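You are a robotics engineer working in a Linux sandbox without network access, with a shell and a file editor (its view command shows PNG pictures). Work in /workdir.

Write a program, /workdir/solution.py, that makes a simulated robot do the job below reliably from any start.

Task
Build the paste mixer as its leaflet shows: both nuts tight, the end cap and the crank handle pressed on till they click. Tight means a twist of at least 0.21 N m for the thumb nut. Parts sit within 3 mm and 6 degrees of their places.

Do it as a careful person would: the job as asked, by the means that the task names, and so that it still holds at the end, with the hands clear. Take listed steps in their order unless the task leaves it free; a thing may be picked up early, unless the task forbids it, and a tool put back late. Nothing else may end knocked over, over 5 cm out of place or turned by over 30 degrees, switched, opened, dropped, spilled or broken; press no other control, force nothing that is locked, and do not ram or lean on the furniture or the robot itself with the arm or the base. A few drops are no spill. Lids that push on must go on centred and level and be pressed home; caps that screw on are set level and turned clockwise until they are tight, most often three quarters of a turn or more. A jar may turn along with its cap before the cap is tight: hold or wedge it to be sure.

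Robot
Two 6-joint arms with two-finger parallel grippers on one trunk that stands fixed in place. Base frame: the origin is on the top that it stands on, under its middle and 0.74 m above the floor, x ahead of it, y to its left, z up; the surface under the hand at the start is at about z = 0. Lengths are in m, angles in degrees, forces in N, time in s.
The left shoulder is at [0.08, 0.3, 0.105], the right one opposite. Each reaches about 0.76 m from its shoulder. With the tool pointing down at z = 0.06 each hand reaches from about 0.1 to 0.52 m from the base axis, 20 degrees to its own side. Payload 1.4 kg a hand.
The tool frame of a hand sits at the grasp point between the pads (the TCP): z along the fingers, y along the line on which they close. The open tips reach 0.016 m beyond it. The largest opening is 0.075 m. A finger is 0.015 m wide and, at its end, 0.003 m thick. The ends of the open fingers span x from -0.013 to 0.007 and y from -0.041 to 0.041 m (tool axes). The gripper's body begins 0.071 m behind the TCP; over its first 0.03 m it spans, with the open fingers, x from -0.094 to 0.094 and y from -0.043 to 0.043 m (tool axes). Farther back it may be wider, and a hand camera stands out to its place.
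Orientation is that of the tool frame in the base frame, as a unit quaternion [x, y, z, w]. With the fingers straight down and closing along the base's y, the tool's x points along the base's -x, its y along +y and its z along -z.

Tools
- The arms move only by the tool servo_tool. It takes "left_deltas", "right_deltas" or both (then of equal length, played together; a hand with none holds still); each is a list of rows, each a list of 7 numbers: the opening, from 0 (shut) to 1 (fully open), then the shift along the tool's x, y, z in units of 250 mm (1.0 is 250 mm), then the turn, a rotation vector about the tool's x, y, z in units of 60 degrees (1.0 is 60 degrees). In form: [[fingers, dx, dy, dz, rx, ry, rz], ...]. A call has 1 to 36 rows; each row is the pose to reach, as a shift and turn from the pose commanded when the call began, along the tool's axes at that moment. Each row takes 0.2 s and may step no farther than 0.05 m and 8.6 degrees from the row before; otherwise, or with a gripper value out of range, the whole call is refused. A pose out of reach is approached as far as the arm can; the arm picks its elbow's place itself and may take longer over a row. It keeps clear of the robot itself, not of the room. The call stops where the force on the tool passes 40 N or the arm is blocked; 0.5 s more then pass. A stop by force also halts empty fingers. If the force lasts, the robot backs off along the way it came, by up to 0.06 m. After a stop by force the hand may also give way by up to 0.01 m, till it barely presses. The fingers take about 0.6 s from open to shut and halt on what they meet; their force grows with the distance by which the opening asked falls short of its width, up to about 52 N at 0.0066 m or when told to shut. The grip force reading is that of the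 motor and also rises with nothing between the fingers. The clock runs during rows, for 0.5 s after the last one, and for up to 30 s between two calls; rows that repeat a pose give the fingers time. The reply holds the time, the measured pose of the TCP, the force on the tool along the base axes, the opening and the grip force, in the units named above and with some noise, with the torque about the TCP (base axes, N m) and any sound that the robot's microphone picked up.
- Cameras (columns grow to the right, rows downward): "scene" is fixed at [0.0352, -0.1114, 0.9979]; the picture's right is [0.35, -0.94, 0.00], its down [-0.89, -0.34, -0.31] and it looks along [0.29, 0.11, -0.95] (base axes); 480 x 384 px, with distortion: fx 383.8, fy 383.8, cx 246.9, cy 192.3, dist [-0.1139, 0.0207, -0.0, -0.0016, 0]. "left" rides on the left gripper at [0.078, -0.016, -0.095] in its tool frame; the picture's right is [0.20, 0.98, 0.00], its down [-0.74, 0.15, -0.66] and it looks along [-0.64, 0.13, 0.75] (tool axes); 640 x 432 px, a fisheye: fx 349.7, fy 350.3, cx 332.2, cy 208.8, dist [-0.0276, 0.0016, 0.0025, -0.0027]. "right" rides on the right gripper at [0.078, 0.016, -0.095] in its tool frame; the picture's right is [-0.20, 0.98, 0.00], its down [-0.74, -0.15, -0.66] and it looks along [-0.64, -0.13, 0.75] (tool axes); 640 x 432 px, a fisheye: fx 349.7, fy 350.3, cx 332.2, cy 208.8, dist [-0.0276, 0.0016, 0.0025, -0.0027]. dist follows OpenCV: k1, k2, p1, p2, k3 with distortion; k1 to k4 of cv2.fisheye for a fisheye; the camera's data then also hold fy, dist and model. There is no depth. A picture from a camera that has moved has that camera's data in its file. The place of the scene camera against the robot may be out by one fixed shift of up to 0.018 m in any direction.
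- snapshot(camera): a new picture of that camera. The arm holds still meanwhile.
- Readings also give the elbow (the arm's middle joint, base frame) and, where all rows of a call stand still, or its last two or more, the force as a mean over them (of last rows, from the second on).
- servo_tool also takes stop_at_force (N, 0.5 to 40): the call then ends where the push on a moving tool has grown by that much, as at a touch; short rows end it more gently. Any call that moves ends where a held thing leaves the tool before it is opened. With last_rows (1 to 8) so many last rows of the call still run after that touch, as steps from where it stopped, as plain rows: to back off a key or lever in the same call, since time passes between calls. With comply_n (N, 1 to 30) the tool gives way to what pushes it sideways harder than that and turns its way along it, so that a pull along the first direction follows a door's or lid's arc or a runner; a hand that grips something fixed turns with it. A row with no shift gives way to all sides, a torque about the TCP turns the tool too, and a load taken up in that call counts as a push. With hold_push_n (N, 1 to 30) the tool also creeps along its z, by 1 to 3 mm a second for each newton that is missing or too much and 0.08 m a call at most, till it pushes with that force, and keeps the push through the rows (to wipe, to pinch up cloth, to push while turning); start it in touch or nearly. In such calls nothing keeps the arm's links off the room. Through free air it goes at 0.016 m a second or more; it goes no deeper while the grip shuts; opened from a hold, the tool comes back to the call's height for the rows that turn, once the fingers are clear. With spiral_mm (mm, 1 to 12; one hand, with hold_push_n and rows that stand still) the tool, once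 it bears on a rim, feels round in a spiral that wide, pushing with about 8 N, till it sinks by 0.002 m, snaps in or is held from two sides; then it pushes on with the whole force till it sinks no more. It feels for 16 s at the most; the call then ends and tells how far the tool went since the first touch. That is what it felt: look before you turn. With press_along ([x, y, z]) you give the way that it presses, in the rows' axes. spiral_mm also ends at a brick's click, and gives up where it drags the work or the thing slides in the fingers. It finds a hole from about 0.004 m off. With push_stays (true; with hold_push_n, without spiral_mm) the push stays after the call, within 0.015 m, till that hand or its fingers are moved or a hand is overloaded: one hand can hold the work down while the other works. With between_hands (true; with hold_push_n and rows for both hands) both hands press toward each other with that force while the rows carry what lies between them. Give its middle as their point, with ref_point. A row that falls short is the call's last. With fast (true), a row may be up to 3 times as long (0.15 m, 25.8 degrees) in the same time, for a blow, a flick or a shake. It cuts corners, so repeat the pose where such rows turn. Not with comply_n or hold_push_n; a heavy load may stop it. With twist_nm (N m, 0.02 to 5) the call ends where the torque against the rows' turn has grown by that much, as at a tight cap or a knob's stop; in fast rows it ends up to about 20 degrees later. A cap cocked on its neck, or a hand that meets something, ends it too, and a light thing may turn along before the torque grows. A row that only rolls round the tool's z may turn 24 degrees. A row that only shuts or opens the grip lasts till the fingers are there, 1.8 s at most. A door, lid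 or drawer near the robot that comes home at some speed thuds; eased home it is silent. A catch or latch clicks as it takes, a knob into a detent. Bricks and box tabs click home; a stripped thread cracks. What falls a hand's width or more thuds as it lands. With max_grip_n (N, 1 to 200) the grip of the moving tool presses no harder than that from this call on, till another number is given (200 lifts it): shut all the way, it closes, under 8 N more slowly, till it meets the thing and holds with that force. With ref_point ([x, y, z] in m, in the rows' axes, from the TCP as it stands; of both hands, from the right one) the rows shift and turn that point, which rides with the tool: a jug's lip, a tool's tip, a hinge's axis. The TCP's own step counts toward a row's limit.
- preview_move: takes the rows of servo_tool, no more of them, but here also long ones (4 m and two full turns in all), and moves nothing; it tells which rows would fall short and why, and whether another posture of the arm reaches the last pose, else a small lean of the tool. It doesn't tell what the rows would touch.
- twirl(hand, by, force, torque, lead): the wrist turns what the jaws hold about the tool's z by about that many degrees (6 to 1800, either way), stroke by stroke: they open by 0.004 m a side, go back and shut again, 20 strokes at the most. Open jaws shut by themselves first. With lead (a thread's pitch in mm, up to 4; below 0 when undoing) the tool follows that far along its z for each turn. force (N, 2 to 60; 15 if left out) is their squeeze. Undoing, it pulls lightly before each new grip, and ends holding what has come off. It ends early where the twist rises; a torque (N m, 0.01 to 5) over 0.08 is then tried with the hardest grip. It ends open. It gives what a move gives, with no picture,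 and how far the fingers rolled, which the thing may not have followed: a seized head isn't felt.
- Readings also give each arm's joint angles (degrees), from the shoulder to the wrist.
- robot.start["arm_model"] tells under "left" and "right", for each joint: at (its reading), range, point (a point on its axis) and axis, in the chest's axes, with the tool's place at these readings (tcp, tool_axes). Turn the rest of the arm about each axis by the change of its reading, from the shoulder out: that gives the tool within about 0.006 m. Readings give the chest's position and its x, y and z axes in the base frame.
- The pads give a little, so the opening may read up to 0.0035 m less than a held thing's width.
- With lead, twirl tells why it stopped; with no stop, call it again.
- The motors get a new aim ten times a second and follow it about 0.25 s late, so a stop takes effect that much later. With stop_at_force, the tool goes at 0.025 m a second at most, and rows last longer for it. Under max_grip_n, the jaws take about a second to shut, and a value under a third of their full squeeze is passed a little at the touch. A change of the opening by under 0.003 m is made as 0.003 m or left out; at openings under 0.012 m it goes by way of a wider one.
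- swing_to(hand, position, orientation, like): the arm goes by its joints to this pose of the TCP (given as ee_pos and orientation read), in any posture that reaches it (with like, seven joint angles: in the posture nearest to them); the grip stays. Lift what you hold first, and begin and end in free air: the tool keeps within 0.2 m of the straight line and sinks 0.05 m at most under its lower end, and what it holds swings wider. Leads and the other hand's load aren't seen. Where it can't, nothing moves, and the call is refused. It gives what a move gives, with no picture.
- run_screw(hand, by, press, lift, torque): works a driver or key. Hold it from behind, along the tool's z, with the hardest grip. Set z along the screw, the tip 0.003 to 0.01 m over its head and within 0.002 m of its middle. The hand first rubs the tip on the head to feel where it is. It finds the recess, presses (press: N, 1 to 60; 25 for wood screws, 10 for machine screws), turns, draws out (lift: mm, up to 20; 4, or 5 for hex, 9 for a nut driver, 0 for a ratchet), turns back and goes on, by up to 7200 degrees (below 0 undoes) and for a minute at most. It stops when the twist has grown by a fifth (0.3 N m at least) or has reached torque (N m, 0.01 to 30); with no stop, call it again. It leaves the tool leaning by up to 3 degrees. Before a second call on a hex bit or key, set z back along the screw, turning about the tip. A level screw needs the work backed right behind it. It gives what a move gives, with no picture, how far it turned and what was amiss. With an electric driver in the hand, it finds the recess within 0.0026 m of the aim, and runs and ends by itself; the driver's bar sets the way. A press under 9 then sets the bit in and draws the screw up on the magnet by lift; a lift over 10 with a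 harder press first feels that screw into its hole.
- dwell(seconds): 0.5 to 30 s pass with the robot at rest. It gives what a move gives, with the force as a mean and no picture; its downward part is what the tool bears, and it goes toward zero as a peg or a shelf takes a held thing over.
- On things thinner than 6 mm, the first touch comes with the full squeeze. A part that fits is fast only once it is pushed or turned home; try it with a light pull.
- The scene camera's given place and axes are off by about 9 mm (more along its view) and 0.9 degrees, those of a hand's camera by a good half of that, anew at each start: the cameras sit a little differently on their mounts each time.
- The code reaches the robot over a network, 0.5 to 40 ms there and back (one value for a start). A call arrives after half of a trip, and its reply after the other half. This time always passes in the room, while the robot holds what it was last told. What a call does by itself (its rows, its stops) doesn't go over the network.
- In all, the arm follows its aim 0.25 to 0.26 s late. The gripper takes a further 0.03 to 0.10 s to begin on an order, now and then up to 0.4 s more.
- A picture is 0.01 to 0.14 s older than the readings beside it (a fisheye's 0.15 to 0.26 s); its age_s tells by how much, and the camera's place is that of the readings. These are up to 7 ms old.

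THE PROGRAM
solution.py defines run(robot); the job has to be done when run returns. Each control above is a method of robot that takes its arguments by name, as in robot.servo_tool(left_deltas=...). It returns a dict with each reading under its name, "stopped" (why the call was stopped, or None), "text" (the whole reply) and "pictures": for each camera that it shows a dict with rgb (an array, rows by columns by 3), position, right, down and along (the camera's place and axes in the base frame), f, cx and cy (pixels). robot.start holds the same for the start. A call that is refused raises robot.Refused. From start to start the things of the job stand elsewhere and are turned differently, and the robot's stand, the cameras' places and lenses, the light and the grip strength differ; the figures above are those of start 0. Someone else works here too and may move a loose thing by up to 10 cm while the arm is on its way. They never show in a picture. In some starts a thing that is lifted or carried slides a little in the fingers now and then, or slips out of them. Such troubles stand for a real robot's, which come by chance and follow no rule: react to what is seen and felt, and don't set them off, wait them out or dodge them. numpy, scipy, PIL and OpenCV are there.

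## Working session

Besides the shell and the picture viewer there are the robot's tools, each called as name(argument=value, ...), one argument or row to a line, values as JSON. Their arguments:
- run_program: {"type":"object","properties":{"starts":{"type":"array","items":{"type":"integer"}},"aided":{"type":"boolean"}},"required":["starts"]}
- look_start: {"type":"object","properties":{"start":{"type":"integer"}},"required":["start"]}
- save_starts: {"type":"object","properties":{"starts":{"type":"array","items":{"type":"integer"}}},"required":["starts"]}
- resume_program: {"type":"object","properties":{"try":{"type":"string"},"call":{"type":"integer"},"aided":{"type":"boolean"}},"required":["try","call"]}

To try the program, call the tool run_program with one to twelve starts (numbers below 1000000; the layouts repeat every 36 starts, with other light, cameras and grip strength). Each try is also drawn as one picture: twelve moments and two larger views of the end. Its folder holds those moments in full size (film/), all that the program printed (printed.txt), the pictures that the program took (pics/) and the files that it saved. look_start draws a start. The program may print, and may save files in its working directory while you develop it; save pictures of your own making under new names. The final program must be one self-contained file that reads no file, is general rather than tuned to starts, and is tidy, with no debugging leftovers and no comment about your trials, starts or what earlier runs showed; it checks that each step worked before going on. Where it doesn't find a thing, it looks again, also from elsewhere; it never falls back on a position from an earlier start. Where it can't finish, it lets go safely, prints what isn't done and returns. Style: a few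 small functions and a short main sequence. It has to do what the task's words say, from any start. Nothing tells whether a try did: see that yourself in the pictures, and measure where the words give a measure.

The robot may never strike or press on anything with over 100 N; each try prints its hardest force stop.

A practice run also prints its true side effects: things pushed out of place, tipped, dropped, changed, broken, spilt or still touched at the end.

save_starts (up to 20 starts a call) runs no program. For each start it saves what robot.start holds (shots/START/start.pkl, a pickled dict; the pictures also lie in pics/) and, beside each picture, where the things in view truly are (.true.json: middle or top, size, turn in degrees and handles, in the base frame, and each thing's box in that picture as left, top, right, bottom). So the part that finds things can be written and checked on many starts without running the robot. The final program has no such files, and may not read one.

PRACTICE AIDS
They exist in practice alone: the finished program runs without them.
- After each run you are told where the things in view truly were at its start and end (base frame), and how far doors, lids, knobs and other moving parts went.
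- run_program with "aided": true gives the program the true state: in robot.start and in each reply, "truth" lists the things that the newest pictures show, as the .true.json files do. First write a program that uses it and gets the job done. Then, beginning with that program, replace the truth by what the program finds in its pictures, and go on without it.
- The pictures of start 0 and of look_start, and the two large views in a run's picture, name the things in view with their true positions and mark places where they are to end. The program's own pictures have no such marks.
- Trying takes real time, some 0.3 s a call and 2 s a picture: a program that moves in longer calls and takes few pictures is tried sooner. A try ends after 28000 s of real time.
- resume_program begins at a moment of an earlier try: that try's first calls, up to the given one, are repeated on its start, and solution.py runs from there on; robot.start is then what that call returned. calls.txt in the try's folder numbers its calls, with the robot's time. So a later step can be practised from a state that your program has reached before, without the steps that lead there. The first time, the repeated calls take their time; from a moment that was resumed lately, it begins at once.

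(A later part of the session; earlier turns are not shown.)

```bash
cd /workdir && wc -l src/* && cat src/65_plan.py src/80_skills.py
```

```text
    19 src/00_head.py
    58 src/10_math.py
    63 src/20_kin.py
   109 src/30_shapes.py
    75 src/35_kit.py
   190 src/40_belief.py
   199 src/50_vision.py
   225 src/55_find.py
   215 src/60_motion.py
   198 src/65_plan.py
   192 src/70_look.py
   458 src/80_skills.py
   105 src/90_main.py
  2106 total
# ---------------------------------------------------------------- choosing grips

TIPS = np.array([[7.3, 0, 15.7], [-3.8, 0, 15.7], [-16, 0, 2]]) * MM
GRIPS = {"long sleeve": (20, 41), "short sleeve": (20, 17), "bush": (18, 8.4), "drive gear": (18, 33),
         "small gear": (20, 19.2), "nut": (29.5, 10.5), "cap": (18, 9.7), "beater": (13, 74), "handle": (29, 20),
         "crank": (22, 8.4), "deck": (54, 1), "cover": (44, 1), "bowl": (17, 47.5)}
ENDWAYS = {"beater": (57, 11.7), "handle": (15, -1)}
CRANK_PIN = np.array([THROW, 0, 22]) * MM


def pointing(place, azimuth, tilt):
    """Hand poses with the pads at a place; the fingers lean from straight down toward the azimuth."""
    return pose(place, turn(2, azimuth) @ turn(1, -tilt) @ np.diag([-1.0, 1, -1])) @ pose(-PAD)


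def grips(part, T):
    """Ways to hold the part where it rests at T, as hand poses in the part's frame."""
    width, height = np.array(GRIPS[part.name]) * MM
    tilts = np.radians(np.arange(-40, 61, 5) + RANDOM.uniform(-5, 5))[:, None]
    around = np.radians(np.arange(0, 360, 15) + RANDOM.uniform(0, 15))
    if lies(T):
        spot = T @ pose(CRANK_PIN if part.name == "crank" else height * UP)
        rolls = spot @ spin(np.radians([0, -20, 20])) @ inv(spot)
        hands = rolls[:, None, None] @ pointing(spot[:3, 3], heading(T[:3, 2]) + np.array([0, np.pi]), tilts)
    elif part.name == "bowl":
        rims = T @ spin(around) @ pose([0, 55.5 * MM, height], turn(0, -16 * DEG))
        hands = rims[:, None, None] @ pointing(0 * UP, np.array([0, np.pi]), tilts[6:15:2]) @ pose([6 * MM, 0, 11 * MM])
    elif part.name in ("deck", "cover"):
        places = [[x * MM, 0, height + z * MM] for x in range(-45, 46, 15) for z in (0, 6)]
        hands = T @ pointing(np.array(places)[:, None, None], np.array([0, np.pi]), tilts[2:19:2])
    elif part.name == "crank":
        places = [[x * MM, 0, height] for x in (4, 4, 14, 14)] + len(around) * [CRANK_PIN]
        hands = T @ pointing(np.array(places), np.r_[0, np.pi, 0, np.pi, around], tilts[2:19:2])
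    else:
        hands = pointing(moved(T, height * UP)[0], around, tilts[2::2])
    hands = hands.reshape(-1, 4, 4)
    pad = moved(hands, PAD)[:, 0, 2]
    tip = moved(hands, TIPS)[..., 2].min(1)
    roll = np.abs(hands[:, 2, 1]) * lies(T)
    lowest = moved(T, part.points)[:, 2].min()
    floor = lowest * (lowest > 13 * MM and part.name not in FRAMEWORK)
    held = inv(T) @ rise(np.maximum(pad - 7.2 * MM, floor + 1.2 * MM + roll * (width / 2 + 7 * MM)) - tip) @ hands
    if lies(T):
        balls = hand_balls(width)
        held = held[(part.solids[0].gap(moved(held, balls[:, :3])) > balls[:, 3] - MM).all(1)]
    if part.name in ENDWAYS:
        z, out = np.array(ENDWAYS[part.name]) * MM
        hands = pose([0, out, z], turn(0, -np.pi / 2)) @ pointing(0 * UP, np.array([0, np.pi]), 0)
        held = np.vstack([held, *(spin(around)[:, None] @ hands)])
    return held


def poorness(part, T, held):
    """How ill each grip suits fitting the part: askew, far from its middle, or with no sight of the mixer."""
    place, sight = moved(held, PAD)[:, 0], held[:, 2, :3] @ [-0.64, 0, 0.75]
    cost = (np.arccos(-held[:, 2, 2].clip(-1, 1)) / (45 * DEG)) ** 2 + 6 * np.maximum(sight + 0.3, 0)
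    if lies(T):
        cost += 10 * np.abs((T @ held)[:, 2, 1]) + 10 * np.abs(held[:, 2, 1])
    if part.name in ("deck", "cover"):
        cost += (place[:, 0] / (35 * MM)) ** 2 + place[:, 2] / (8 * MM)
    if part.name == "crank":
        cost += (place[:, 0] / (14 * MM)) ** 2
    return cost


def strain(arm, T, lifts):
    """How awkward it is for the arm to hold the hand at each pose and at the given heights above it."""
    q = arm.reading_for(rise(np.array(lifts))[:, None] @ T)
    spare = slack(q).min(0)
    cost = 0.5 * np.exp(-spare / (8 * DEG)) + ((q[0, :, 4:] / np.radians([60, 150])) ** 2).sum(1)
    return np.where(spare > DEG, cost + 8 * (spare < 4 * DEG) + np.exp(-fold(q).min(0) / (10 * MM)), np.inf)


def crowding(arm, T, width, ignore):
    """How close the hand comes to other things on its way down to each pose."""
    gap = arm.room(rise(np.array([3, 18, 38]) * MM)[:, None] @ T, width, (arm.other.hand, *arm.other.fingers, *ignore), False)
    cost = 3 * np.exp(-gap / (3.5 * MM)).sum(0) + 8 * (gap.min(0) < 2.5 * MM)
    for blocked in arm.blocked if len(T) else []:
        cost += 8 * np.exp(-np.sum((to_twist(inv(blocked) @ T) / spread(50, 25)) ** 2, 1))
    return np.where(gap.min(0) > -3 * MM, cost, np.inf)


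def best_carry(arm, part, T, goals, lift, held=None, aside=0.0):
    """The cheapest way for an arm to take the part from T to one of the goals: cost, grip and goal."""
    width, best = GRIPS[part.name][0] * MM, (np.inf, None, None)
    if held is None:
        held = grips(part, T)
        hands = T @ held @ pose([0, aside, 0])
        cost = poorness(part, T, held) + strain(arm, hands, [0, 40 * MM])
        cost[np.abs(aside * hands[:, 2, 1]) > 3 * MM] = np.inf
        good = np.argsort(cost)[:min(np.isfinite(cost).sum(), 200)]
        held, cost = held[good], cost[good] + crowding(arm, hands[good], width + 11 * MM + 2 * abs(aside), [part])
    else:
        held, cost = held[None], np.zeros(1)
    hands = (goals[:, None] @ held).reshape(-1, 4, 4)
    cost = np.tile(cost, len(goals)) + strain(arm, hands, [-10 * MM, lift + 10 * MM + part.sway])
    order = np.argsort(cost)[:min((cost < 60).sum(), 900)]
    while len(order) and cost[order[0]] + 5 < best[0]:
        batch, order = order[:60], order[60:]
        total = cost[batch] + crowding(arm, hands[batch], width + 7 * MM, [part])
        if total.min() < best[0]:
            goal, grip = divmod(batch[total.argmin()], len(held))
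            best = total.min(), held[grip], goals[goal]
    return best


def resting_places(part, rests, count):
    """Poses for the part on bare table, well clear of everything else."""
    world = part.world
    free = cv2.distanceTransform(np.uint8(world.bare & ~taken(world, [part])), cv2.DIST_L2, 5) * CELL
    cells = np.argwhere((free > 35 * MM) & (np.abs(MAP_X[:, None] - 0.32) < 0.18) & (np.abs(MAP_Y - 0.05) < 0.5))
    cells = cells[RANDOM.integers(len(cells), size=10 * count)]
    places = pose(np.c_[MAP_X[cells[:, 0]], MAP_Y[cells[:, 1]], 0 * cells[:, 0]], turn(2, RANDOM.uniform(0, 7, len(cells))))
    places = places @ np.array(rests)[RANDOM.integers(len(rests), size=len(places))]
    cells = np.int32((moved(places, part.points)[..., :2] - [MAP_X[0], MAP_Y[0]]) / CELL)
    return places[free[cells[..., 0], cells[..., 1]].min(1) > 22 * MM][:count]


def plan_carry(part, goals, lift):
    """Arm and grip for the next carry, how far aside the hand comes down, and the stop on the table if one is needed."""
    arms, T = part.world.arms, part.pose
    plans = [(*best_carry(arm, part, T, goals, lift)[:2], None, arm, 0.0) for arm in arms]
    rests = part.rests[:2] if lies(T) else part.rests[:1] if T[2, 2] > 0 else part.rests[1:2]
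    for k, stop in enumerate(resting_places(part, rests, 200)):
        if min(plan[0] for plan in plans) < 5 + k / 6:
            break
        aside = RANDOM.uniform(-1, 1) * min(32 - GRIPS[part.name][0] / 2, 24) * MM * (k > 10) * (k % 2)
        stops = stop @ spin(np.arange(8 if part.name in ROUND and not (lies(stop) and lies(T)) else 1) * np.pi / 4)
        first = min(((*best_carry(arm, part, T, stops, 30 * MM, None, aside), arm) for arm in arms), key=lambda plan: plan[0])
        if np.isfinite(first[0]):
            second = min(best_carry(arm, part, stop, goals, lift)[0] for arm in arms)
            plans.append((0.4 * first[0] + min(second, 30) + 2 + abs(aside) / (12 * MM), *first[1:], aside))
    cost, held, stop, arm, aside = min(plans, key=lambda plan: plan[0])
    note("plan", part.name, arm.side, "cost %.1f" % cost, "" if stop is None else "stop", len(plans), "tilt", None if held is None else round(np.arccos(-held[2, 2]) / DEG), "aside %.0f" % (aside / MM))  #DEV
    if not np.isfinite(cost):
        find(part)
        raise Setback("no grip reaches the " + part.name)
    return arm, held, aside, stop


def cheapest(world, hands, cost, task):
    """The arm and the hand pose that do a task at the least cost."""
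    costs = np.array([cost(arm) for arm in world.arms])
    side, index = np.unravel_index(costs.argmin(), costs.shape)
    note(task, world.arms[side].side, "cost %.1f" % costs.min(), "tilt", round(np.arccos(-hands[index, 2, 2]) / DEG))  #DEV
    if not np.isfinite(costs.min()):
        raise Setback("no hand can " + task)
    return world.arms[side], hands[index]


def plan_nudge(bowl, seat):
    """The arm and the hand pose with which the back of the shut fingers has best pushed the bowl to its seat."""
    rims = seat.pose @ spin(np.radians(np.arange(0, 360, 6))) @ pose([0, 60.3 * MM, 44 * MM])
    hands = rims[:, None, None] @ pointing(0 * UP, np.array([0, np.pi]), np.radians(np.arange(-20, 41, 15))[:, None])
    hands = hands[unit((rims - seat.pose)[:, :2, 3]) @ unit((bowl.pose - seat.pose)[:2, 3]) > 0.3].reshape(-1, 4, 4)
    aslant = norm(unit(moved(inv(seat.pose) @ hands, PAD)[:, 0, :2]) - unit(seat.offset(bowl)[:2]), axis=1)
    cost = lambda arm: strain(arm, hands, [0, 30 * MM]) + crowding(arm, hands, 0, [bowl]) + 10 * aslant**2
    return cheapest(bowl.world, hands, cost, "shift the bowl")


def plan_stroke(nut, seat):
    """The arm and the hand poses, about the upright nut, of the best clockwise stroke."""
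    plans = []
    for arm in nut.world.arms:
        for tilt in range(0, 51, 5):
            held = pointing(11.5 * MM * UP, np.radians(np.arange(360, -360, -10)), tilt * DEG)
            hands = seat.pose @ held
            awkward, close = strain(arm, hands, [0, 35 * MM]), crowding(arm, rise(-3 * MM) @ hands, 44 * MM, [nut])
            awkward[1:][np.abs(np.diff(arm.reading_for(hands)[:, 5])) > 1] = np.inf
            for count in range(5, 22, 2):
                cost = sliding_window_view(awkward, count).mean(1) + sliding_window_view(close, count).max(1) / 3
                plans.append((cost.min() + (tilt / 30) ** 2 + 50 / count, arm, held[cost.argmin():][:count:2]))
    cost, arm, held = min(plans, key=lambda plan: plan[0])
    note("stroke", arm.side, "cost %.1f" % cost, "tilt", round(np.arccos(-held[0, 2, 2]) / DEG), "degrees", 20 * len(held) - 20)  #DEV
    if not np.isfinite(cost):
        raise Setback("no hand can turn the nut")
    return arm, held


def plan_press(part):
    """The arm and the hand pose that best set the shut fingertips on top of the part."""
    top = moved(part.pose, part.size[2] * UP)[0]
    if part.name == "handle":
        top -= 4 * MM * part.parent.pose[:3, 0]
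    hands = pointing(top, np.radians(np.arange(0, 360, 15)), np.radians(np.arange(10, 51, 5))[:, None]).reshape(-1, 4, 4)
    hands[:, :3, 3] += top - moved(hands, TIPS[0])[:, 0]
    bend = lambda arm: np.array([norm(lead_for(q, 25 * UP)[3:]) for q in arm.reading_for(hands)]) / (6 * DEG)
    cost = lambda arm: strain(arm, hands, [-15 * MM, 25 * MM]) + crowding(arm, hands, 30 * MM, [part]) + bend(arm) ** 2
    return cheapest(part.world, hands, cost, "press the " + part.name)


def plan_pull(handle):
    """The arm and the hand pose that best grip the fitted handle, across the crank."""
    azimuths = heading(handle.parent.pose[:3, 0]) + np.radians(np.add.outer([0, 180], np.arange(-45, 46, 15))).ravel()
    hands = pointing(moved(handle.pose, 22 * MM * UP)[0], azimuths, np.radians(np.arange(-20, 61, 5))[:, None]).reshape(-1, 4, 4)
    askew = (hands[:, :3, 1] @ handle.parent.pose[:3, 0]) ** 2 + poorness(handle, handle.pose, inv(handle.pose) @ hands)
    cost = lambda arm: strain(arm, hands, [0, 40 * MM]) + crowding(arm, hands, 36 * MM, [handle]) + askew
    return cheapest(handle.world, hands, cost, "pull the handle")
# ---------------------------------------------------------------- handling

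TIGHT = 0.33
TWISTS = {"small gear": [0, -5, 5, -29, 29, -12, 12, -21, 21, -40, 40], "crank": [0, -3, 3, -7, 7, -14, 14, -22, 22]}


class Seat:
    """Where a part belongs on another one (mm), how far it slides down to there, and how many turns of it fit."""

    def __init__(self, parent, x, z, depth, ways=24, phase=0):
        self.parent, self.depth, self.ways, self.part = parent, depth * MM, ways, None
        self.local, self.clicks = pose([x * MM, 0, z * MM], turn(2, phase * DEG)), parent.world.clicks

    @property
    def pose(self):
        return self.parent.pose @ self.local

    @property
    def clicked(self):
        return self.parent.world.clicks > self.clicks

    def turns(self, ways=None):
        return self.pose @ spin(np.linspace(0, 2 * np.pi, ways or self.ways, endpoint=False))

    def offset(self, part):
        return (inv(self.pose) @ part.pose)[:3, 3]

    def guides(self, part):
        return self.offset(part)[2] < self.depth - 6 * MM

    def hand(self, part, height, skew=np.eye(4)):
        """The hand's pose that holds the part so high above the seat."""
        return self.pose @ rise(height) @ skew @ inv(part.local)


def approach(arm, part, held, opening):
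    """Brings the open fingers round the part, looking at it on the way down. Returns the grip."""
    arm.other.park()
    arm.opening = opening
    arm.travel(arm.reading_for(rise(40 * MM) @ part.pose @ held))
    for height, doubt, least in ((35 * MM, 3, 0.4), (12 * MM, 1, 0.2)):
        arm.glide(rise(height) @ part.pose @ held)
        arm.expect_at(rise(height) @ part.pose @ held)
        look(arm)
        part.loosen(spread([doubt, doubt, 0], [0, 0, doubt * (part.name not in ROUND or lies(part.pose))]), pose(part.centre))
        share = match(arm.view, part, 0.4)[0]
        note("  seen %.2f" % share)  #DEV
        if share < least and not part.trusted:
            arm.lift(40 * MM - height)
            find(part)
            raise Setback("the %s was not where it had been seen" % part.name)
        if part.name in GEARS:
            T = part.pose @ held
            sight_square(arm.view, part)
            held = inv(part.pose) @ T
    arm.settle(rise(2 * MM) @ part.pose @ held, 1.0 * MM)
    arm.glide(part.pose @ held)
    arm.expect_at(part.pose @ held)
    look(arm)
    match(arm.view, part)
    return held


def grasp(arm, part):
    part.attach(arm.hand)
    arm.load, part.handled, part.fitted, part.trusted = part, True, False, False
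    arm.glide(opening=0, max_grip_n=200)


def pick(arm, part, held, aside):
    """Grips the part, which the pads draw to their middle, and lifts it."""
    width, shift = GRIPS[part.name][0] * MM, pose([0, aside, 0])
    held = approach(arm, part, held @ shift, width + 11 * MM + 2 * abs(aside)) @ inv(shift)
< truncated lines 287-318 >
...eat(arm, seat):
    """Looks at the held part and at what it goes on."""
    if check_load(arm) < 0.25:
        find_mixer(arm)
        raise Setback("the mixer was not where it had been seen")
    if seat.parent.name not in FRAMEWORK:
        seat.parent.loosen(spread([0.3, 0.3, 0], 0.3))
        track(arm.view, [seat.parent], {seat.parent: spread([1.5, 1.5, 0.3], [2, 2, 4 * (seat.parent.name not in ROUND)])})
        note("  parent %.2f" % match(arm.view, seat.parent, 9)[0], show(seat.parent.local), err(seat.parent))  #DEV


def line_up(arm, part, seat):
    """Brings the held part just above the mouth of its seat."""
    if part.name == "beater":
        edgewise = arm.width > 8.4 * MM
        part.recast(part.pose @ spin(wrapped(heading(part.local[1]) + edgewise * np.pi / 4, np.pi / 2)))
    cost, _, goal = best_carry(arm, part, None, seat.turns(), seat.depth, inv(part.local))
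    if cost > 10 and part.name in ROUND:
        goal = best_carry(arm, part, None, seat.turns(120), seat.depth, inv(part.local))[2]
    if goal is None:
        raise Setback("the %s cannot reach its place in this grip" % part.name)
    seat.local = inv(seat.parent.pose) @ goal
    for clearance in (10 * MM, 20 * MM):
        arm.travel(arm.reading_for(seat.hand(part, seat.depth + clearance + part.sway)))
        for height, within in ((6 * MM + part.sway, 1.2 * MM), (3 * MM, 0.6 * MM)):
            arm.glide(seat.hand(part, seat.depth + height))
            sight_seat(arm, seat)
            arm.settle(seat.hand(part, seat.depth + height), within)
        note("  lined up", seat.offset(part) / MM)  #DEV
        if norm(seat.offset(part)[:2]) < 8 * MM:
            return
        arm.lift(25 * MM)
    raise Setback("something keeps the %s from its place" % part.name)


def sink(arm, part, seat, skew):
    """Lowers the held part till it bears on something, and returns its height above the seat."""
    while True:
        goal = max(seat.offset(part)[2] - 8 * MM, -6 * MM)
        arm.glide(seat.hand(part, goal, skew), pace=3.5 * MM)
        height = seat.offset(part)[2]
        if height - goal > 5.5 * MM or height < 0 or arm.empty:
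            note("  sunk", seat.offset(part) / MM, "skew", show(skew)[[0, 1, 5]], arm.reply[arm.side + "_force"], err(part))  #DEV
            return height


def rub(arm, part, seat, skew):
    """Slides the held part to and fro on what it bears on, from corner to corner, till it drops."""
    start, force = seat.offset(part), 1.2
    T = seat.hand(part, start[2] - MM, skew)
    for angle in np.radians([45, 233, 37, 135, 323, 127, 280, 80, 190, 0]):
        arm.glide(arm.leaning(T, seat.pose[:3, :3] @ turn(2, angle) @ [force, 0, -2]), pace=4 * MM)
        note("   rub", show(inv(seat.pose) @ part.pose))  #DEV
        shift = seat.offset(part) - start
        if shift[2] < -2 * MM:
            return True
        force = min(force * (1.25 if norm(shift) < 3 * MM else 0.8), 2.5)
    return False


def skews(arm, part, seat):
    """What to try in turn: a square is twisted, and anything else shifted along the line of sight, which is least sure."""
    if part.name in TWISTS:
        return spin(np.radians(TWISTS[part.name]))
    shifts = [0, 2.5, 4.5, -2, 1, 6, 3.5, -4] if part.name == "beater" else [0, 0, 1.5, -1.5, 2.5, -2.5]
    return pose(-np.outer(shifts, unit(seat.offset(arm.camera) * [1, 1, 0])) * MM)


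def ease_down(arm, part, seat, floor):
    """Lowers the held part onto its seat; where it catches, it is rubbed about, then lifted and tried afresh."""
    lowest_catch = {"beater": 3.2, "cover": 4}.get(part.name, 6)
    for tries, skew in enumerate(skews(arm, part, seat)):
        if tries:
            height = seat.offset(part)[2]
            above = (height if seat.guides(part) else max(height, seat.depth)) + 3.5 * MM
            T = seat.hand(part, above, skew)
            if slack(arm.reading_for(T)) < 0 or arm.room(T, laden=False) < -MM:
                continue
            arm.lead = np.zeros(6)
            arm.lift(above - height + MM)
            part.loosen(spread([1, 0.2, 1], [1, 3, 1]), arm.pads)
            sight_seat(arm, seat)
            arm.settle(seat.hand(part, above, skew), 0.8 * MM)
        while sink(arm, part, seat, skew) > floor + min(2.5 + tries, lowest_catch) * MM and not arm.empty:
            if seat.guides(part):
                skew = pose(seat.offset(part) * [0.8, 0.8, 0], skew[:3, :3])
            if not rub(arm, part, seat, skew):
                break
        else:
            return
    raise Setback("the %s does not go down" % part.name)


def let_go(arm):
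    part = arm.load
    arm.lead = np.zeros(6)
    arm.glide(arm.hand.pose)
    part.attach(arm.world)
    arm.load = None
    arm.lift(35 * MM, opening=max(GRIPS[part.name][0] * MM, arm.width) + 7 * MM)


def set_down(arm, T):
    """Puts the held part on the table."""
    part = arm.load
    arm.travel(arm.reading_for(rise(30 * MM) @ T @ inv(part.local)))
    for height in range(12, -7, -3):
        arm.glide(rise(height * MM) @ T @ inv(part.local))
        if (part.pose - T)[2, 3] > (height + 4) * MM:
            break
    let_go(arm)
    lay(part, T, 3, 5)
    match(arm.snap(), part)


def put_aside(arm, part):
    """Puts the held part on a free spot, or failing that back where it was taken."""
    for rest in RESTS[part.name]:
        rolls = rest @ spin(np.arange(12 if lies(rest) else 1) * np.pi / 6)
        stop = best_carry(arm, part, None, resting_places(part, rolls, 400), 30 * MM, inv(part.local))[2]
        if stop is not None:
            return set_down(arm, stop)
    source, part.local = arm.way_back
    set_down(arm, source)


def fetch(part, seat):
    """Picks the part up in a grip that reaches its seat, by way of the table if need be. Returns the arm."""
    for _ in range(4):
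        arm, held, aside, stop = plan_carry(part, seat.turns(), seat.depth)
        pick(arm, part, held, aside)
        if stop is None:
            return arm
        set_down(arm, stop)
    raise Setback("the %s cannot be brought to its place" % part.name)


def insert(part, seat, floor=0.0):
    """Slides the part onto its seat. Returns the arm, its fingers still shut."""
    arm = fetch(part, seat)
    try:
        line_up(arm, part, seat)
        ease_down(arm, part, seat, floor)
    except Setback:
        dropped_onto_seat = arm.empty and norm(seat.offset(part)[:2]) < 5 * MM
        would_hook_the_deck = part.name == "beater" and norm(seat.offset(part)) < 20 * MM
        if not (dropped_onto_seat or would_hook_the_deck):
            raise
    if norm(seat.offset(part)[:2]) > 9 * MM:
        raise Setback("the %s has gone down beside its place" % part.name)
    return arm


def confirm(arm, part, seat, floor=0.0):
    """Looks whether the part sits on its seat, or so high above it at most."""
    part.attach(seat.parent)
    part.local = rise(min(floor - seat.offset(part)[2], 0)) @ part.local
    part.loosen(spread(0.5, 0.5))
    jolt = spread([1.5, 1.5, 3], [2, 2, 4 * (part.name not in ROUND)])
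    if look(arm) < 0.25:
        find_mixer(arm)
    if part.name == "handle":
        sight_crank(arm.view, part, seat)
    share = track(arm.view, [part], {part: jolt})
    if share < 0.45:
        views = views_of(arm, pivot(part, part.pose)[:3, 3], 0.24, 3, [part])
        share = np.mean([track(view, [part], {part: 2 * jolt}) for view in views] or 0)
        arm.world.now()
    elif part.name in SQUARES:
        sight_square(arm.view, part)
    note("FITTED", part.name, "%.2f" % share, show(inv(seat.pose) @ part.pose), err(part))  #DEV
    if share < 0.35 and not part.fitted:
        find(part)
        raise Setback("the %s has not stayed in its place" % part.name)
    if norm(seat.offset(part)[:2]) > 8 * MM or norm(seat.offset(part)) > floor + 8 * MM:
        raise Setback("the %s is not quite home" % part.name)
    if floor == 0:
        part.loosen(spread([0, 0, 0.5], [0.5, 0.5, 0]))
        part.tie(seat.parent, seat.pose, spread([0.6, 0.6, 0.2], [0.3, 0.3, 99]))
    part.fitted = True


def fit(part, seat, floor=0.0):
    arm = insert(part, seat, floor)
    let_go(arm)
    confirm(arm, part, seat, floor)


def nudge(bowl, seat):
    """Pushes the bowl's rim in small steps, till the fingers are where the rim belongs."""
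    arm, T = plan_nudge(bowl, seat)
    out, aim = unit((moved(T, PAD)[0] - seat.pose[:3, 3]) * [1, 1, 0]), norm(seat.offset(bowl)) + MM
    beside = pose((aim + 7 * MM) * out) @ T
    arm.other.park()
    arm.opening = 0
    arm.travel(arm.reading_for(rise(25 * MM) @ beside))
    arm.settle(beside, 1.5 * MM)
    look(arm)
    while aim > -12 * MM:
        arm.glide(pose(aim * out) @ T, pace=2 * MM)
        short = (arm.pads - T @ pose(PAD))[:3, 3] @ out
        note("   push %.1f %.1f" % (aim / MM, short / MM))  #DEV
        if short < 0.3 * MM:
            break
        aim -= np.clip(0.7 * short, 0.6 * MM, 2 * MM)
    arm.glide(beside, rise(25 * MM) @ beside)
    arm.glide(opening=30 * MM)


def centre_bowl(bowl, seat, within=2.2 * MM):
    """The ring leaves the bowl too much play, so it is checked from above and nudged till it is in the middle."""
    for tries in range(8):
        sight_rim(view_from_above(bowl), bowl, seat)
        note("   RIM", seat.offset(bowl) / MM, err(bowl))  #DEV
        if norm(seat.offset(bowl)) < max(within, (1.2 + tries / 6) * MM):
            return
        nudge(bowl, seat)
    raise Setback("the bowl does not come to rest in the middle")


def fit_bowl(bowl, seat):
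    arm = fetch(bowl, seat)
    line_up(arm, bowl, seat)
    arm.settle(seat.hand(bowl, 1.5 * MM), 0.5 * MM)
    let_go(arm)
    confirm(arm, bowl, seat)
    centre_bowl(bowl, seat, 1.3 * MM)


def off_post(crank):
    """The turn that brings the crank over the post, which bears it when the handle is pressed on."""
    return heading((inv(crank.pose) @ crank.world.all("base")[0].pose)[:3, 0])


def fit_crank(crank, seat):
    """Leaves the crank over the post. It droops within its play."""
    arm = insert(crank, seat)
    arm.glide(rise(MM) @ crank.pose @ spin(off_post(crank)) @ inv(crank.local))
    seat.parent.local = seat.parent.local @ spin(heading((inv(seat.pose) @ crank.pose)[:3, 0]))
    let_go(arm)
    confirm(arm, crank, seat)
    for body in (seat.parent, crank):
        body.local = body.local @ spin(2 * DEG, 1)
    crank.loosen(spread([0.6, 0.6, 0.2], [1, 1.5, 2]))


def spin_down(arm, nut, seat, held):
    """Spins the nut down in a grip that slips once it bears. Returns the twist that reads while it runs free."""
    drags = []
    for count in range(170 // (len(held) - 1)):
        stroke = seat.pose @ rise(np.clip(seat.offset(nut)[2], 0, 8 * MM)) @ held
        if count % 4 == 0:
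            arm.settle(stroke[0], 1.5 * MM)
            look(arm)
            nut.loosen(spread([0.2, 0.2, 2], 0))
            match(arm.view, nut)
        arm.glide(*stroke[1:], opening=0, max_grip_n=30, fast=True)
        drags.append(arm.reply[arm.side + "_moment"][2])
        arm.glide(*stroke[-2::-1], opening=44 * MM, fast=True)
        if drags[-1] > min(np.median(drags), 0.1) + 0.15 and seat.offset(nut)[2] < 4.5 * MM:
            break
    note("  drags", drags, seat.offset(nut) / MM, err(nut))  #DEV
    return min(np.percentile(drags, 30), 0.12)


def tighten(arm, seat, held, free):
    """Turns the nut on slowly in a firm grip. Tells whether its twist has become enough."""
    for _ in range(12):
        arm.glide(seat.pose @ held, opening=44 * MM)
        twists = [free]
        for angle in np.radians(np.arange(4, 41, 4)):
            arm.glide(seat.pose @ spin(-angle) @ held, opening=0, max_grip_n=200)
            twists.append(arm.reply[arm.side + "_moment"][2])
            note("  tighten %.2f" % twists[-1], (inverse(arm.aim) - arm.reading)[3:] / DEG, [t["yaw"] for t in D.truth if t["name"] == "thumb nut"])  #DEV
            if np.mean(twists[-2:]) - free > TIGHT:
                return True
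    return False


def screw_on(nut, seat):
    if not nut.fitted:
        fit(nut, seat, 9 * MM)
    arm, held = plan_stroke(nut, seat)
    arm.other.park()
    arm.opening = 44 * MM
    arm.travel(arm.reading_for(seat.pose @ rise(35 * MM) @ held[0]))
    tight = tighten(arm, seat, held[len(held) // 2 - 1], spin_down(arm, nut, seat, held))
    arm.glide(arm.hand.pose, rise(35 * MM) @ arm.hand.pose, opening=44 * MM)
    nut.fitted = tight
    confirm(arm, nut, seat, 0 if tight else 9 * MM)
    if not tight:
        raise Setback("the nut does not get tight")


def bear_down(arm, seat):
    """Presses straight down, harder and harder, till something clicks or the hand slips."""
    T = arm.hand.pose
    for force in range(3, 40, 3):
        sunk = np.clip((arm.hand.pose - T)[2, 3], -10 * MM, 0)
        stopped = arm.glide(arm.leaning(rise(sunk) @ T, -force * UP), pace=4 * MM)
        shift = (arm.hand.pose - T)[:3, 3]
        note("  press", force, shift / MM, arm.reply[arm.side + "_force"], [(t["centre"][2], t["yaw"], t["tilt"]) for t in D.truth if t["name"] in ("crank arm", "crank handle", "end cap")])  #DEV
        if stopped or seat.clicked or norm(shift) > 12 * MM:
            break
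    arm.glide(arm.hand.pose)


def press(part, seat):
    """Sets the shut fingertips on top of the part and presses it home."""
    arm, T = plan_press(part)
    spot = (T - part.pose)[:3, 3]
    arm.other.park()
    arm.opening = 30 * MM
    arm.travel(arm.reading_for(rise(20 * MM) @ T))
    look(arm)
    part.loosen(spread(0.7, 0))
    match(arm.view, part)
    note("  aim", (part.pose[:3, 3] + spot - T[:3, 3]) / MM, "%.2f" % match(arm.view, part, 9)[0])  #DEV
    T = pose(part.pose[:3, 3] + spot, T[:3, :3])
    arm.glide(rise(8 * MM) @ T, opening=0)
    arm.settle(rise(4 * MM) @ T, 0.8 * MM)
    arm.glide(T)
    bear_down(arm, seat)
    arm.glide(rise((T - arm.hand.pose)[2, 3] + 3 * MM) @ arm.hand.pose, rise(20 * MM) @ T)
    arm.glide(opening=30 * MM)
    if not seat.clicked:
        arm.blocked.append(T)
    part.fitted = seat.clicked
    confirm(arm, part, seat, 3 * MM)


def press_on(part, seat):
    """Starts the part on its pin, then presses it till it clicks."""
    if not part.fitted:
        fit(part, seat, 3 * MM)
    if not seat.clicked:
        if part.name == "handle" and abs(off_post(seat.parent)) > 5 * DEG:
            set_crank(part, seat)
        press(part, seat)
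    if not seat.clicked:
        raise Setback("the %s has not clicked" % part.name)


def set_crank(handle, seat):
    """Pressing the handle wedges the crank askew within its play. A light pull sets it level and over the post again."""
    arm, T = plan_pull(handle)
    crank, handle.trusted = seat.parent, True
    approach(arm, handle, inv(handle.pose) @ T, 36 * MM)
    arm.glide(opening=0, max_grip_n=15)
    tilts("before")  #DEV
    arm.glide(crank.pose @ spin(off_post(crank)) @ spin(-7 * DEG, 1) @ inv(crank.pose) @ arm.hand.pose, pace=2 * MM)
    tilts("pulled")  #DEV
    arm.lift(35 * MM, opening=36 * MM)
    confirm(arm, handle, seat)
```

```bash
cd /workdir && cat src/90_main.py src/35_kit.py src/00_head.py
```

```text
# ---------------------------------------------------------------- the job

def steps(world):
    """The leaflet: each part, how it goes on, and where."""
    base, deck, drive, crank = (world.all(name)[0] for name in ("base", "deck", "drive gear", "crank"))
    for x in (-POST, POST):
        yield "long sleeve", fit, Seat(base, x, 16, 115)
    ring = Seat(base, 0, 16, 10)
    yield "bowl", fit_bowl, ring
    yield "deck", fit, Seat(base, 0, 72, 59, ways=1)
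    yield "bush", fit, Seat(deck, PIN, 6, 20)
    for x, phase in ((-BEARING, 0), (BEARING, 15)):
        yield "beater", fit, Seat(deck, x, -50, 56, ways=12, phase=phase)
    yield "drive gear", fit, Seat(deck, PIN, 14, 12, ways=4)
    for beater in sorted(world.all("beater"), key=lambda body: norm(body.centre - drive.centre)):
        yield "small gear", fit, Seat(beater, 0, 64, 18.5, ways=4)
    for x in (-POST, POST):
        yield "short sleeve", fit, Seat(base, x, 78, 53)
    yield "cover", fit, Seat(base, 0, 108, 47, ways=1)
    for x in (-POST, POST):
        yield "nut", screw_on, Seat(base, x, 113, 18)
    drive.recast(max(drive.pose @ spin(np.arange(4) * np.pi / 2), key=lambda T: T[:3, 0] @ base.pose[:3, 0]))
    yield "crank", fit_crank, Seat(drive, 0, 49, 20, ways=1)
    yield "cap", press_on, Seat(drive, 0, 59, 10)
    pin = Seat(crank, THROW, 10, 20)
    yield "handle", press_on, pin
    yield "handle", set_crank, pin
    yield "bowl", centre_bowl, ring


def free_hands(world):
    """Puts down what a hand still holds, or looks for it if it has fallen."""
    for arm in world.arms:
        part = arm.load
        if part and arm.empty:
            arm.load = None
            part.attach(world)
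            find(part)
        elif part:
            put_aside(arm, part)
            find(part)
        elif not arm.opening:
            arm.glide(opening=44 * MM)


def persist(action, *arguments, tries=10):
    """Does something, afresh after each setback. Tells whether it got done."""
    for _ in range(tries):
        try:
            action(*arguments)
            return True
        except Setback as trouble:
            print("Setback:", trouble)
            note("SETBACK", trouble)  #DEV
    return False


def install(world, name, skill, seat):
    """One step of the leaflet, with the nearest loose part of its kind."""
    free_hands(world)
    if not seat.part:
        loose = [body for body in world.all(name) if not body.fitted]
        seat.part = min(loose, key=lambda body: (not body.known, norm(body.centre - seat.pose[:3, 3])))
    if not seat.part.known:
        find(seat.part)
    skill(seat.part, seat)


def withdraw(world):
    free_hands(world)
    for arm in world.arms:
        arm.park()


def assemble(world):
    """Returns what is left undone, if anything."""
    first = resume(world)  #DEV
    if first < 0 and not any(persist(survey, world, stray, tries=1) for stray in (0, 8, 8)):
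        return "everything"
    for k, (name, skill, seat) in enumerate(steps(world)):
        if k < first: continue  #DEV
        checkpoint(world, k, name)  #DEV
        if not persist(install, world, name, skill, seat):
            return "the %s and all that follows it" % name
    return None


def new_world(robot):
    """The robot and the parts, all still to be found. The side wall counts as near till it has been seen."""
    world = World()
    for side in ("left", "right"):
        add_obstacle(world, FOOT, Arm(world, robot, side).root)
    add_obstacle(world, TRUNK)
    world.wall = add_obstacle(world, WALL, pose([0.3, 0.42, 0]) @ spin(np.pi / 2))
    for name, solids in SHAPES.items():
        for _ in range(1 + (name in PAIRS)):
            Body(world, name, solids)
    return world


def run(robot):
    world = new_world(robot)
    undone = assemble(world)
    persist(withdraw, world)
    print("Not done: %s." % undone if undone else "The paste mixer is built.")
# ---------------------------------------------------------------- the kit and the hand, in mm

POST, PIN, BEARING, THROW = 104.0, 61.0, 18.4, 43.5


def pale(paint, z, *loops):
    """Only the top of a pale solid stands out against the table."""
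    return [Solid(paint, [z[1] - 0.1, z[1]], *loops), Solid(GREY, [z[0], z[1] - 0.1], *loops)]


def hole(paint, z, diameter):
    return Solid(tuple(c // 3 for c in paint), [z - 0.05, z + 0.05], disc(diameter))


def tube(paint, z, diameter, bore):
    return [Solid(paint, z, disc(diameter)), hole(paint, z[1], bore)]


ENDS = disc(11.3, POST), disc(11.3, -POST)
CRANK = np.vstack([rounded(66, 22, 10, 21)[:9], rounded(66, 22, 5, 21)[6:18], rounded(66, 22, 10, 21)[27:]])
SHAPES = {
    "base": [Solid(RED, [4, 16], rounded(250, 128, 1)), Solid(BLACK, [16, 23], disc(91.6), disc(80.8))]
    + [lathe(GLOSS, [16, 112, 113, 131], [10, 10, 8, 8], x) for x in (POST, -POST)],
    "deck": [Solid(RED, [0, 6], rounded(234, 54, 10), *ENDS, disc(24, BEARING), disc(24, -BEARING)),
             Solid(GLOSS, [6, 26], disc(8, PIN))],
    "cover": pale(WHITE, [0, 5], rounded(234, 44, 10), *ENDS, disc(19.3, PIN)),
    "stand": [Solid(WOOD, [0, 62], box(110, 38))],
    "leaflet": [Solid(WHITE, [4, 7], box(420, 10)), Solid(PAPER, [7, 265], box(420, 2), shift=[[0, 0], [-3, 146]]),
                Solid(GLOSS, [0, 265], box(416, 192), scale=[[1, 1], [1, 0.02]], shift=[[0, 0], [96, 149]])],
    "bowl": [Glass(SHADE, [47.8, 48], disc(112.8), disc(106.4)), lathe(GLOSS, [0, 7, 18, 32, 46], [52, 78, 96, 108, 112])],
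    "drive gear": [Solid(GREEN, [0, 10], cog(16, [(-3.2, 2), (0, 1.75), (2.5, 0.65)])), Solid(GREEN, [10, 49], disc(18)),
                   Solid(GREY, [49, 59], box(10, 10)), Solid(GLOSS, [59, 69], disc(7))],
    "long sleeve": tube(BLACK, [0, 56], 20, 11.2),
    "crank": [Solid(BLACK, [0, 10], CRANK, box(10.7, 10.7)), Solid(GLOSS, [10, 30], disc(8, THROW))],
    "short sleeve": tube(BLUE, [0, 30], 20, 11.2),
    "beater": [Solid(BLACK, [56, 64], disc(30)), Solid(BLACK, [50, 56], disc(22.6)), Solid(GLOSS, [64, 83], box(8, 8)),
               lathe(GLOSS, [0, 4, 22, 27, 50], [12, 20, 20, 5, 5])],
    "small gear": pale(IVORY, [0, 10], cog(12, [(-3.3, 2.2), (0, 1.75), (2.5, 0.7)]))
    + pale(IVORY, [10, 19], disc(19.7), box(8.8, 8.8)),
    "nut": tube(BRASS, [4, 14], 29.5, 8) + [Solid(GLOSS, [0, 4], disc(16)), hole(BRASS, 0, 8)],
    "handle": [lathe(WOOD, [0, 8, 27, 30], [14, 21.4, 22, 15])],
    "cap": [lathe(YELLOW, [0, 12.5, 14], [18, 18, 15]), hole(YELLOW, 0, 8)],
    "bush": [Solid(BRASS, [7.9, 8], disc(18), disc(9)), Solid(BRONZE, [0, 7.9], disc(18))],
}
WALL = [Solid(GLOSS, [0, 900], box(200, 1600, 100))]
TRUNK = [lathe(GLOSS, [0, 60, 61, 600], [120, 120, 76, 76])]
FOOT = [Solid(GLOSS, [-105, -85], box(76, 204)), Solid(GLOSS, [-85, 45], disc(80))]
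FINGER = np.array([[-66, -76, 8, 3.6, 22], [-48, -59.1, 8.2, 2.75, 19], [-30, -45.3, 8.1, 1.9, 12.6],
                   [-13, -29.8, 8, 0.9, 6.4], [2, -16.2, 7.4, 0, 5.1], [14.5, -5.1, 7.6, 0, 2.6], [15.7, -3.8, 7.3, 0, 2.2]])
PALM = [Solid(GLOSS, [-100, -66], rounded(104, 90, 10, -42)), Solid(GLOSS, [-200, -100], disc(70, -44))]


def finger(side):
    """FINGER lists, by z in the tool frame, the back and front edges, the inner face and the thickness."""
    return [Solid(paint, z, box(20, 20) + [10, 10 * side], scale=[(front - back) / 20, thick / 20], shift=[back, side * face])
            for paint, (z, back, front, face, thick) in ((BLACK, FINGER[1:].T), (GLOSS, FINGER[:2].T))]


def lying(middle, height, tilt=90):
    return pose([0, 0, height * MM], turn(1, tilt * DEG)) @ rise(-middle * MM)


FRAMEWORK = ("base", "deck", "cover")
PAIRS = ("long sleeve", "short sleeve", "beater", "small gear", "nut")
ROUND = ("bowl", "long sleeve", "short sleeve", "beater", "nut", "handle", "cap", "bush")
GEARS = ("drive gear", "small gear")
SQUARES = {"drive gear": (Solid(GREY, [49, 59], box(10, 10)), 4), "small gear": (Solid(GREY, [18.9, 19], box(8.8, 8.8)), 3),
           "beater": (Solid(GREY, [64, 83], box(8, 8)), 6)}
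FAINT = {"small gear": 0.75, "bowl": 0.75, "bush": 0.84}
RESTS = {name: [pose()] for name in SHAPES} | {
    "deck": [pose(), rise(12 * MM)], "cover": [pose(), rise(12 * MM)], "crank": [pose([-21 * MM, 0, 0])],
    "beater": [lying(58, 15, 83)], "handle": [lying(15, 11)], "long sleeve": [pose(), lying(28, 10)],
    "short sleeve": [pose(), lying(15, 10)], "cap": [pose(), lying(7, 9)], "drive gear": [pose(), lying(10, 24.6, 111)]}
FALLS = {"nut": [lying(9, 14.7), lying(14, 0, 180)], "cap": [lying(14, 0, 180)], "bush": [lying(4, 9)], "handle": [pose()],
         "crank": [pose(np.array([-21, 5 * side, 11]) * MM, turn(0, side * np.pi / 2)) for side in (1, -1)]}
"""Builds the paste mixer as its leaflet shows.

The hand cameras match outlines of the parts to their pictures. One Kalman filter keeps the poses of all parts
and the errors of both arms. Each part is found, gripped, lined up by sight, eased home by feel and checked.
"""
import cv2
import numpy as np
from numpy.lib.stride_tricks import sliding_window_view
from numpy.linalg import inv, norm
from scipy.ndimage import gaussian_filter1d
from scipy.spatial.transform import Rotation

MM, DEG = 1e-3, np.pi / 180
UP = np.array([0.0, 0.0, 1.0])
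RANDOM = np.random.default_rng(0)


class Setback(Exception):
    """A step did not work out and has to be tried afresh."""
```

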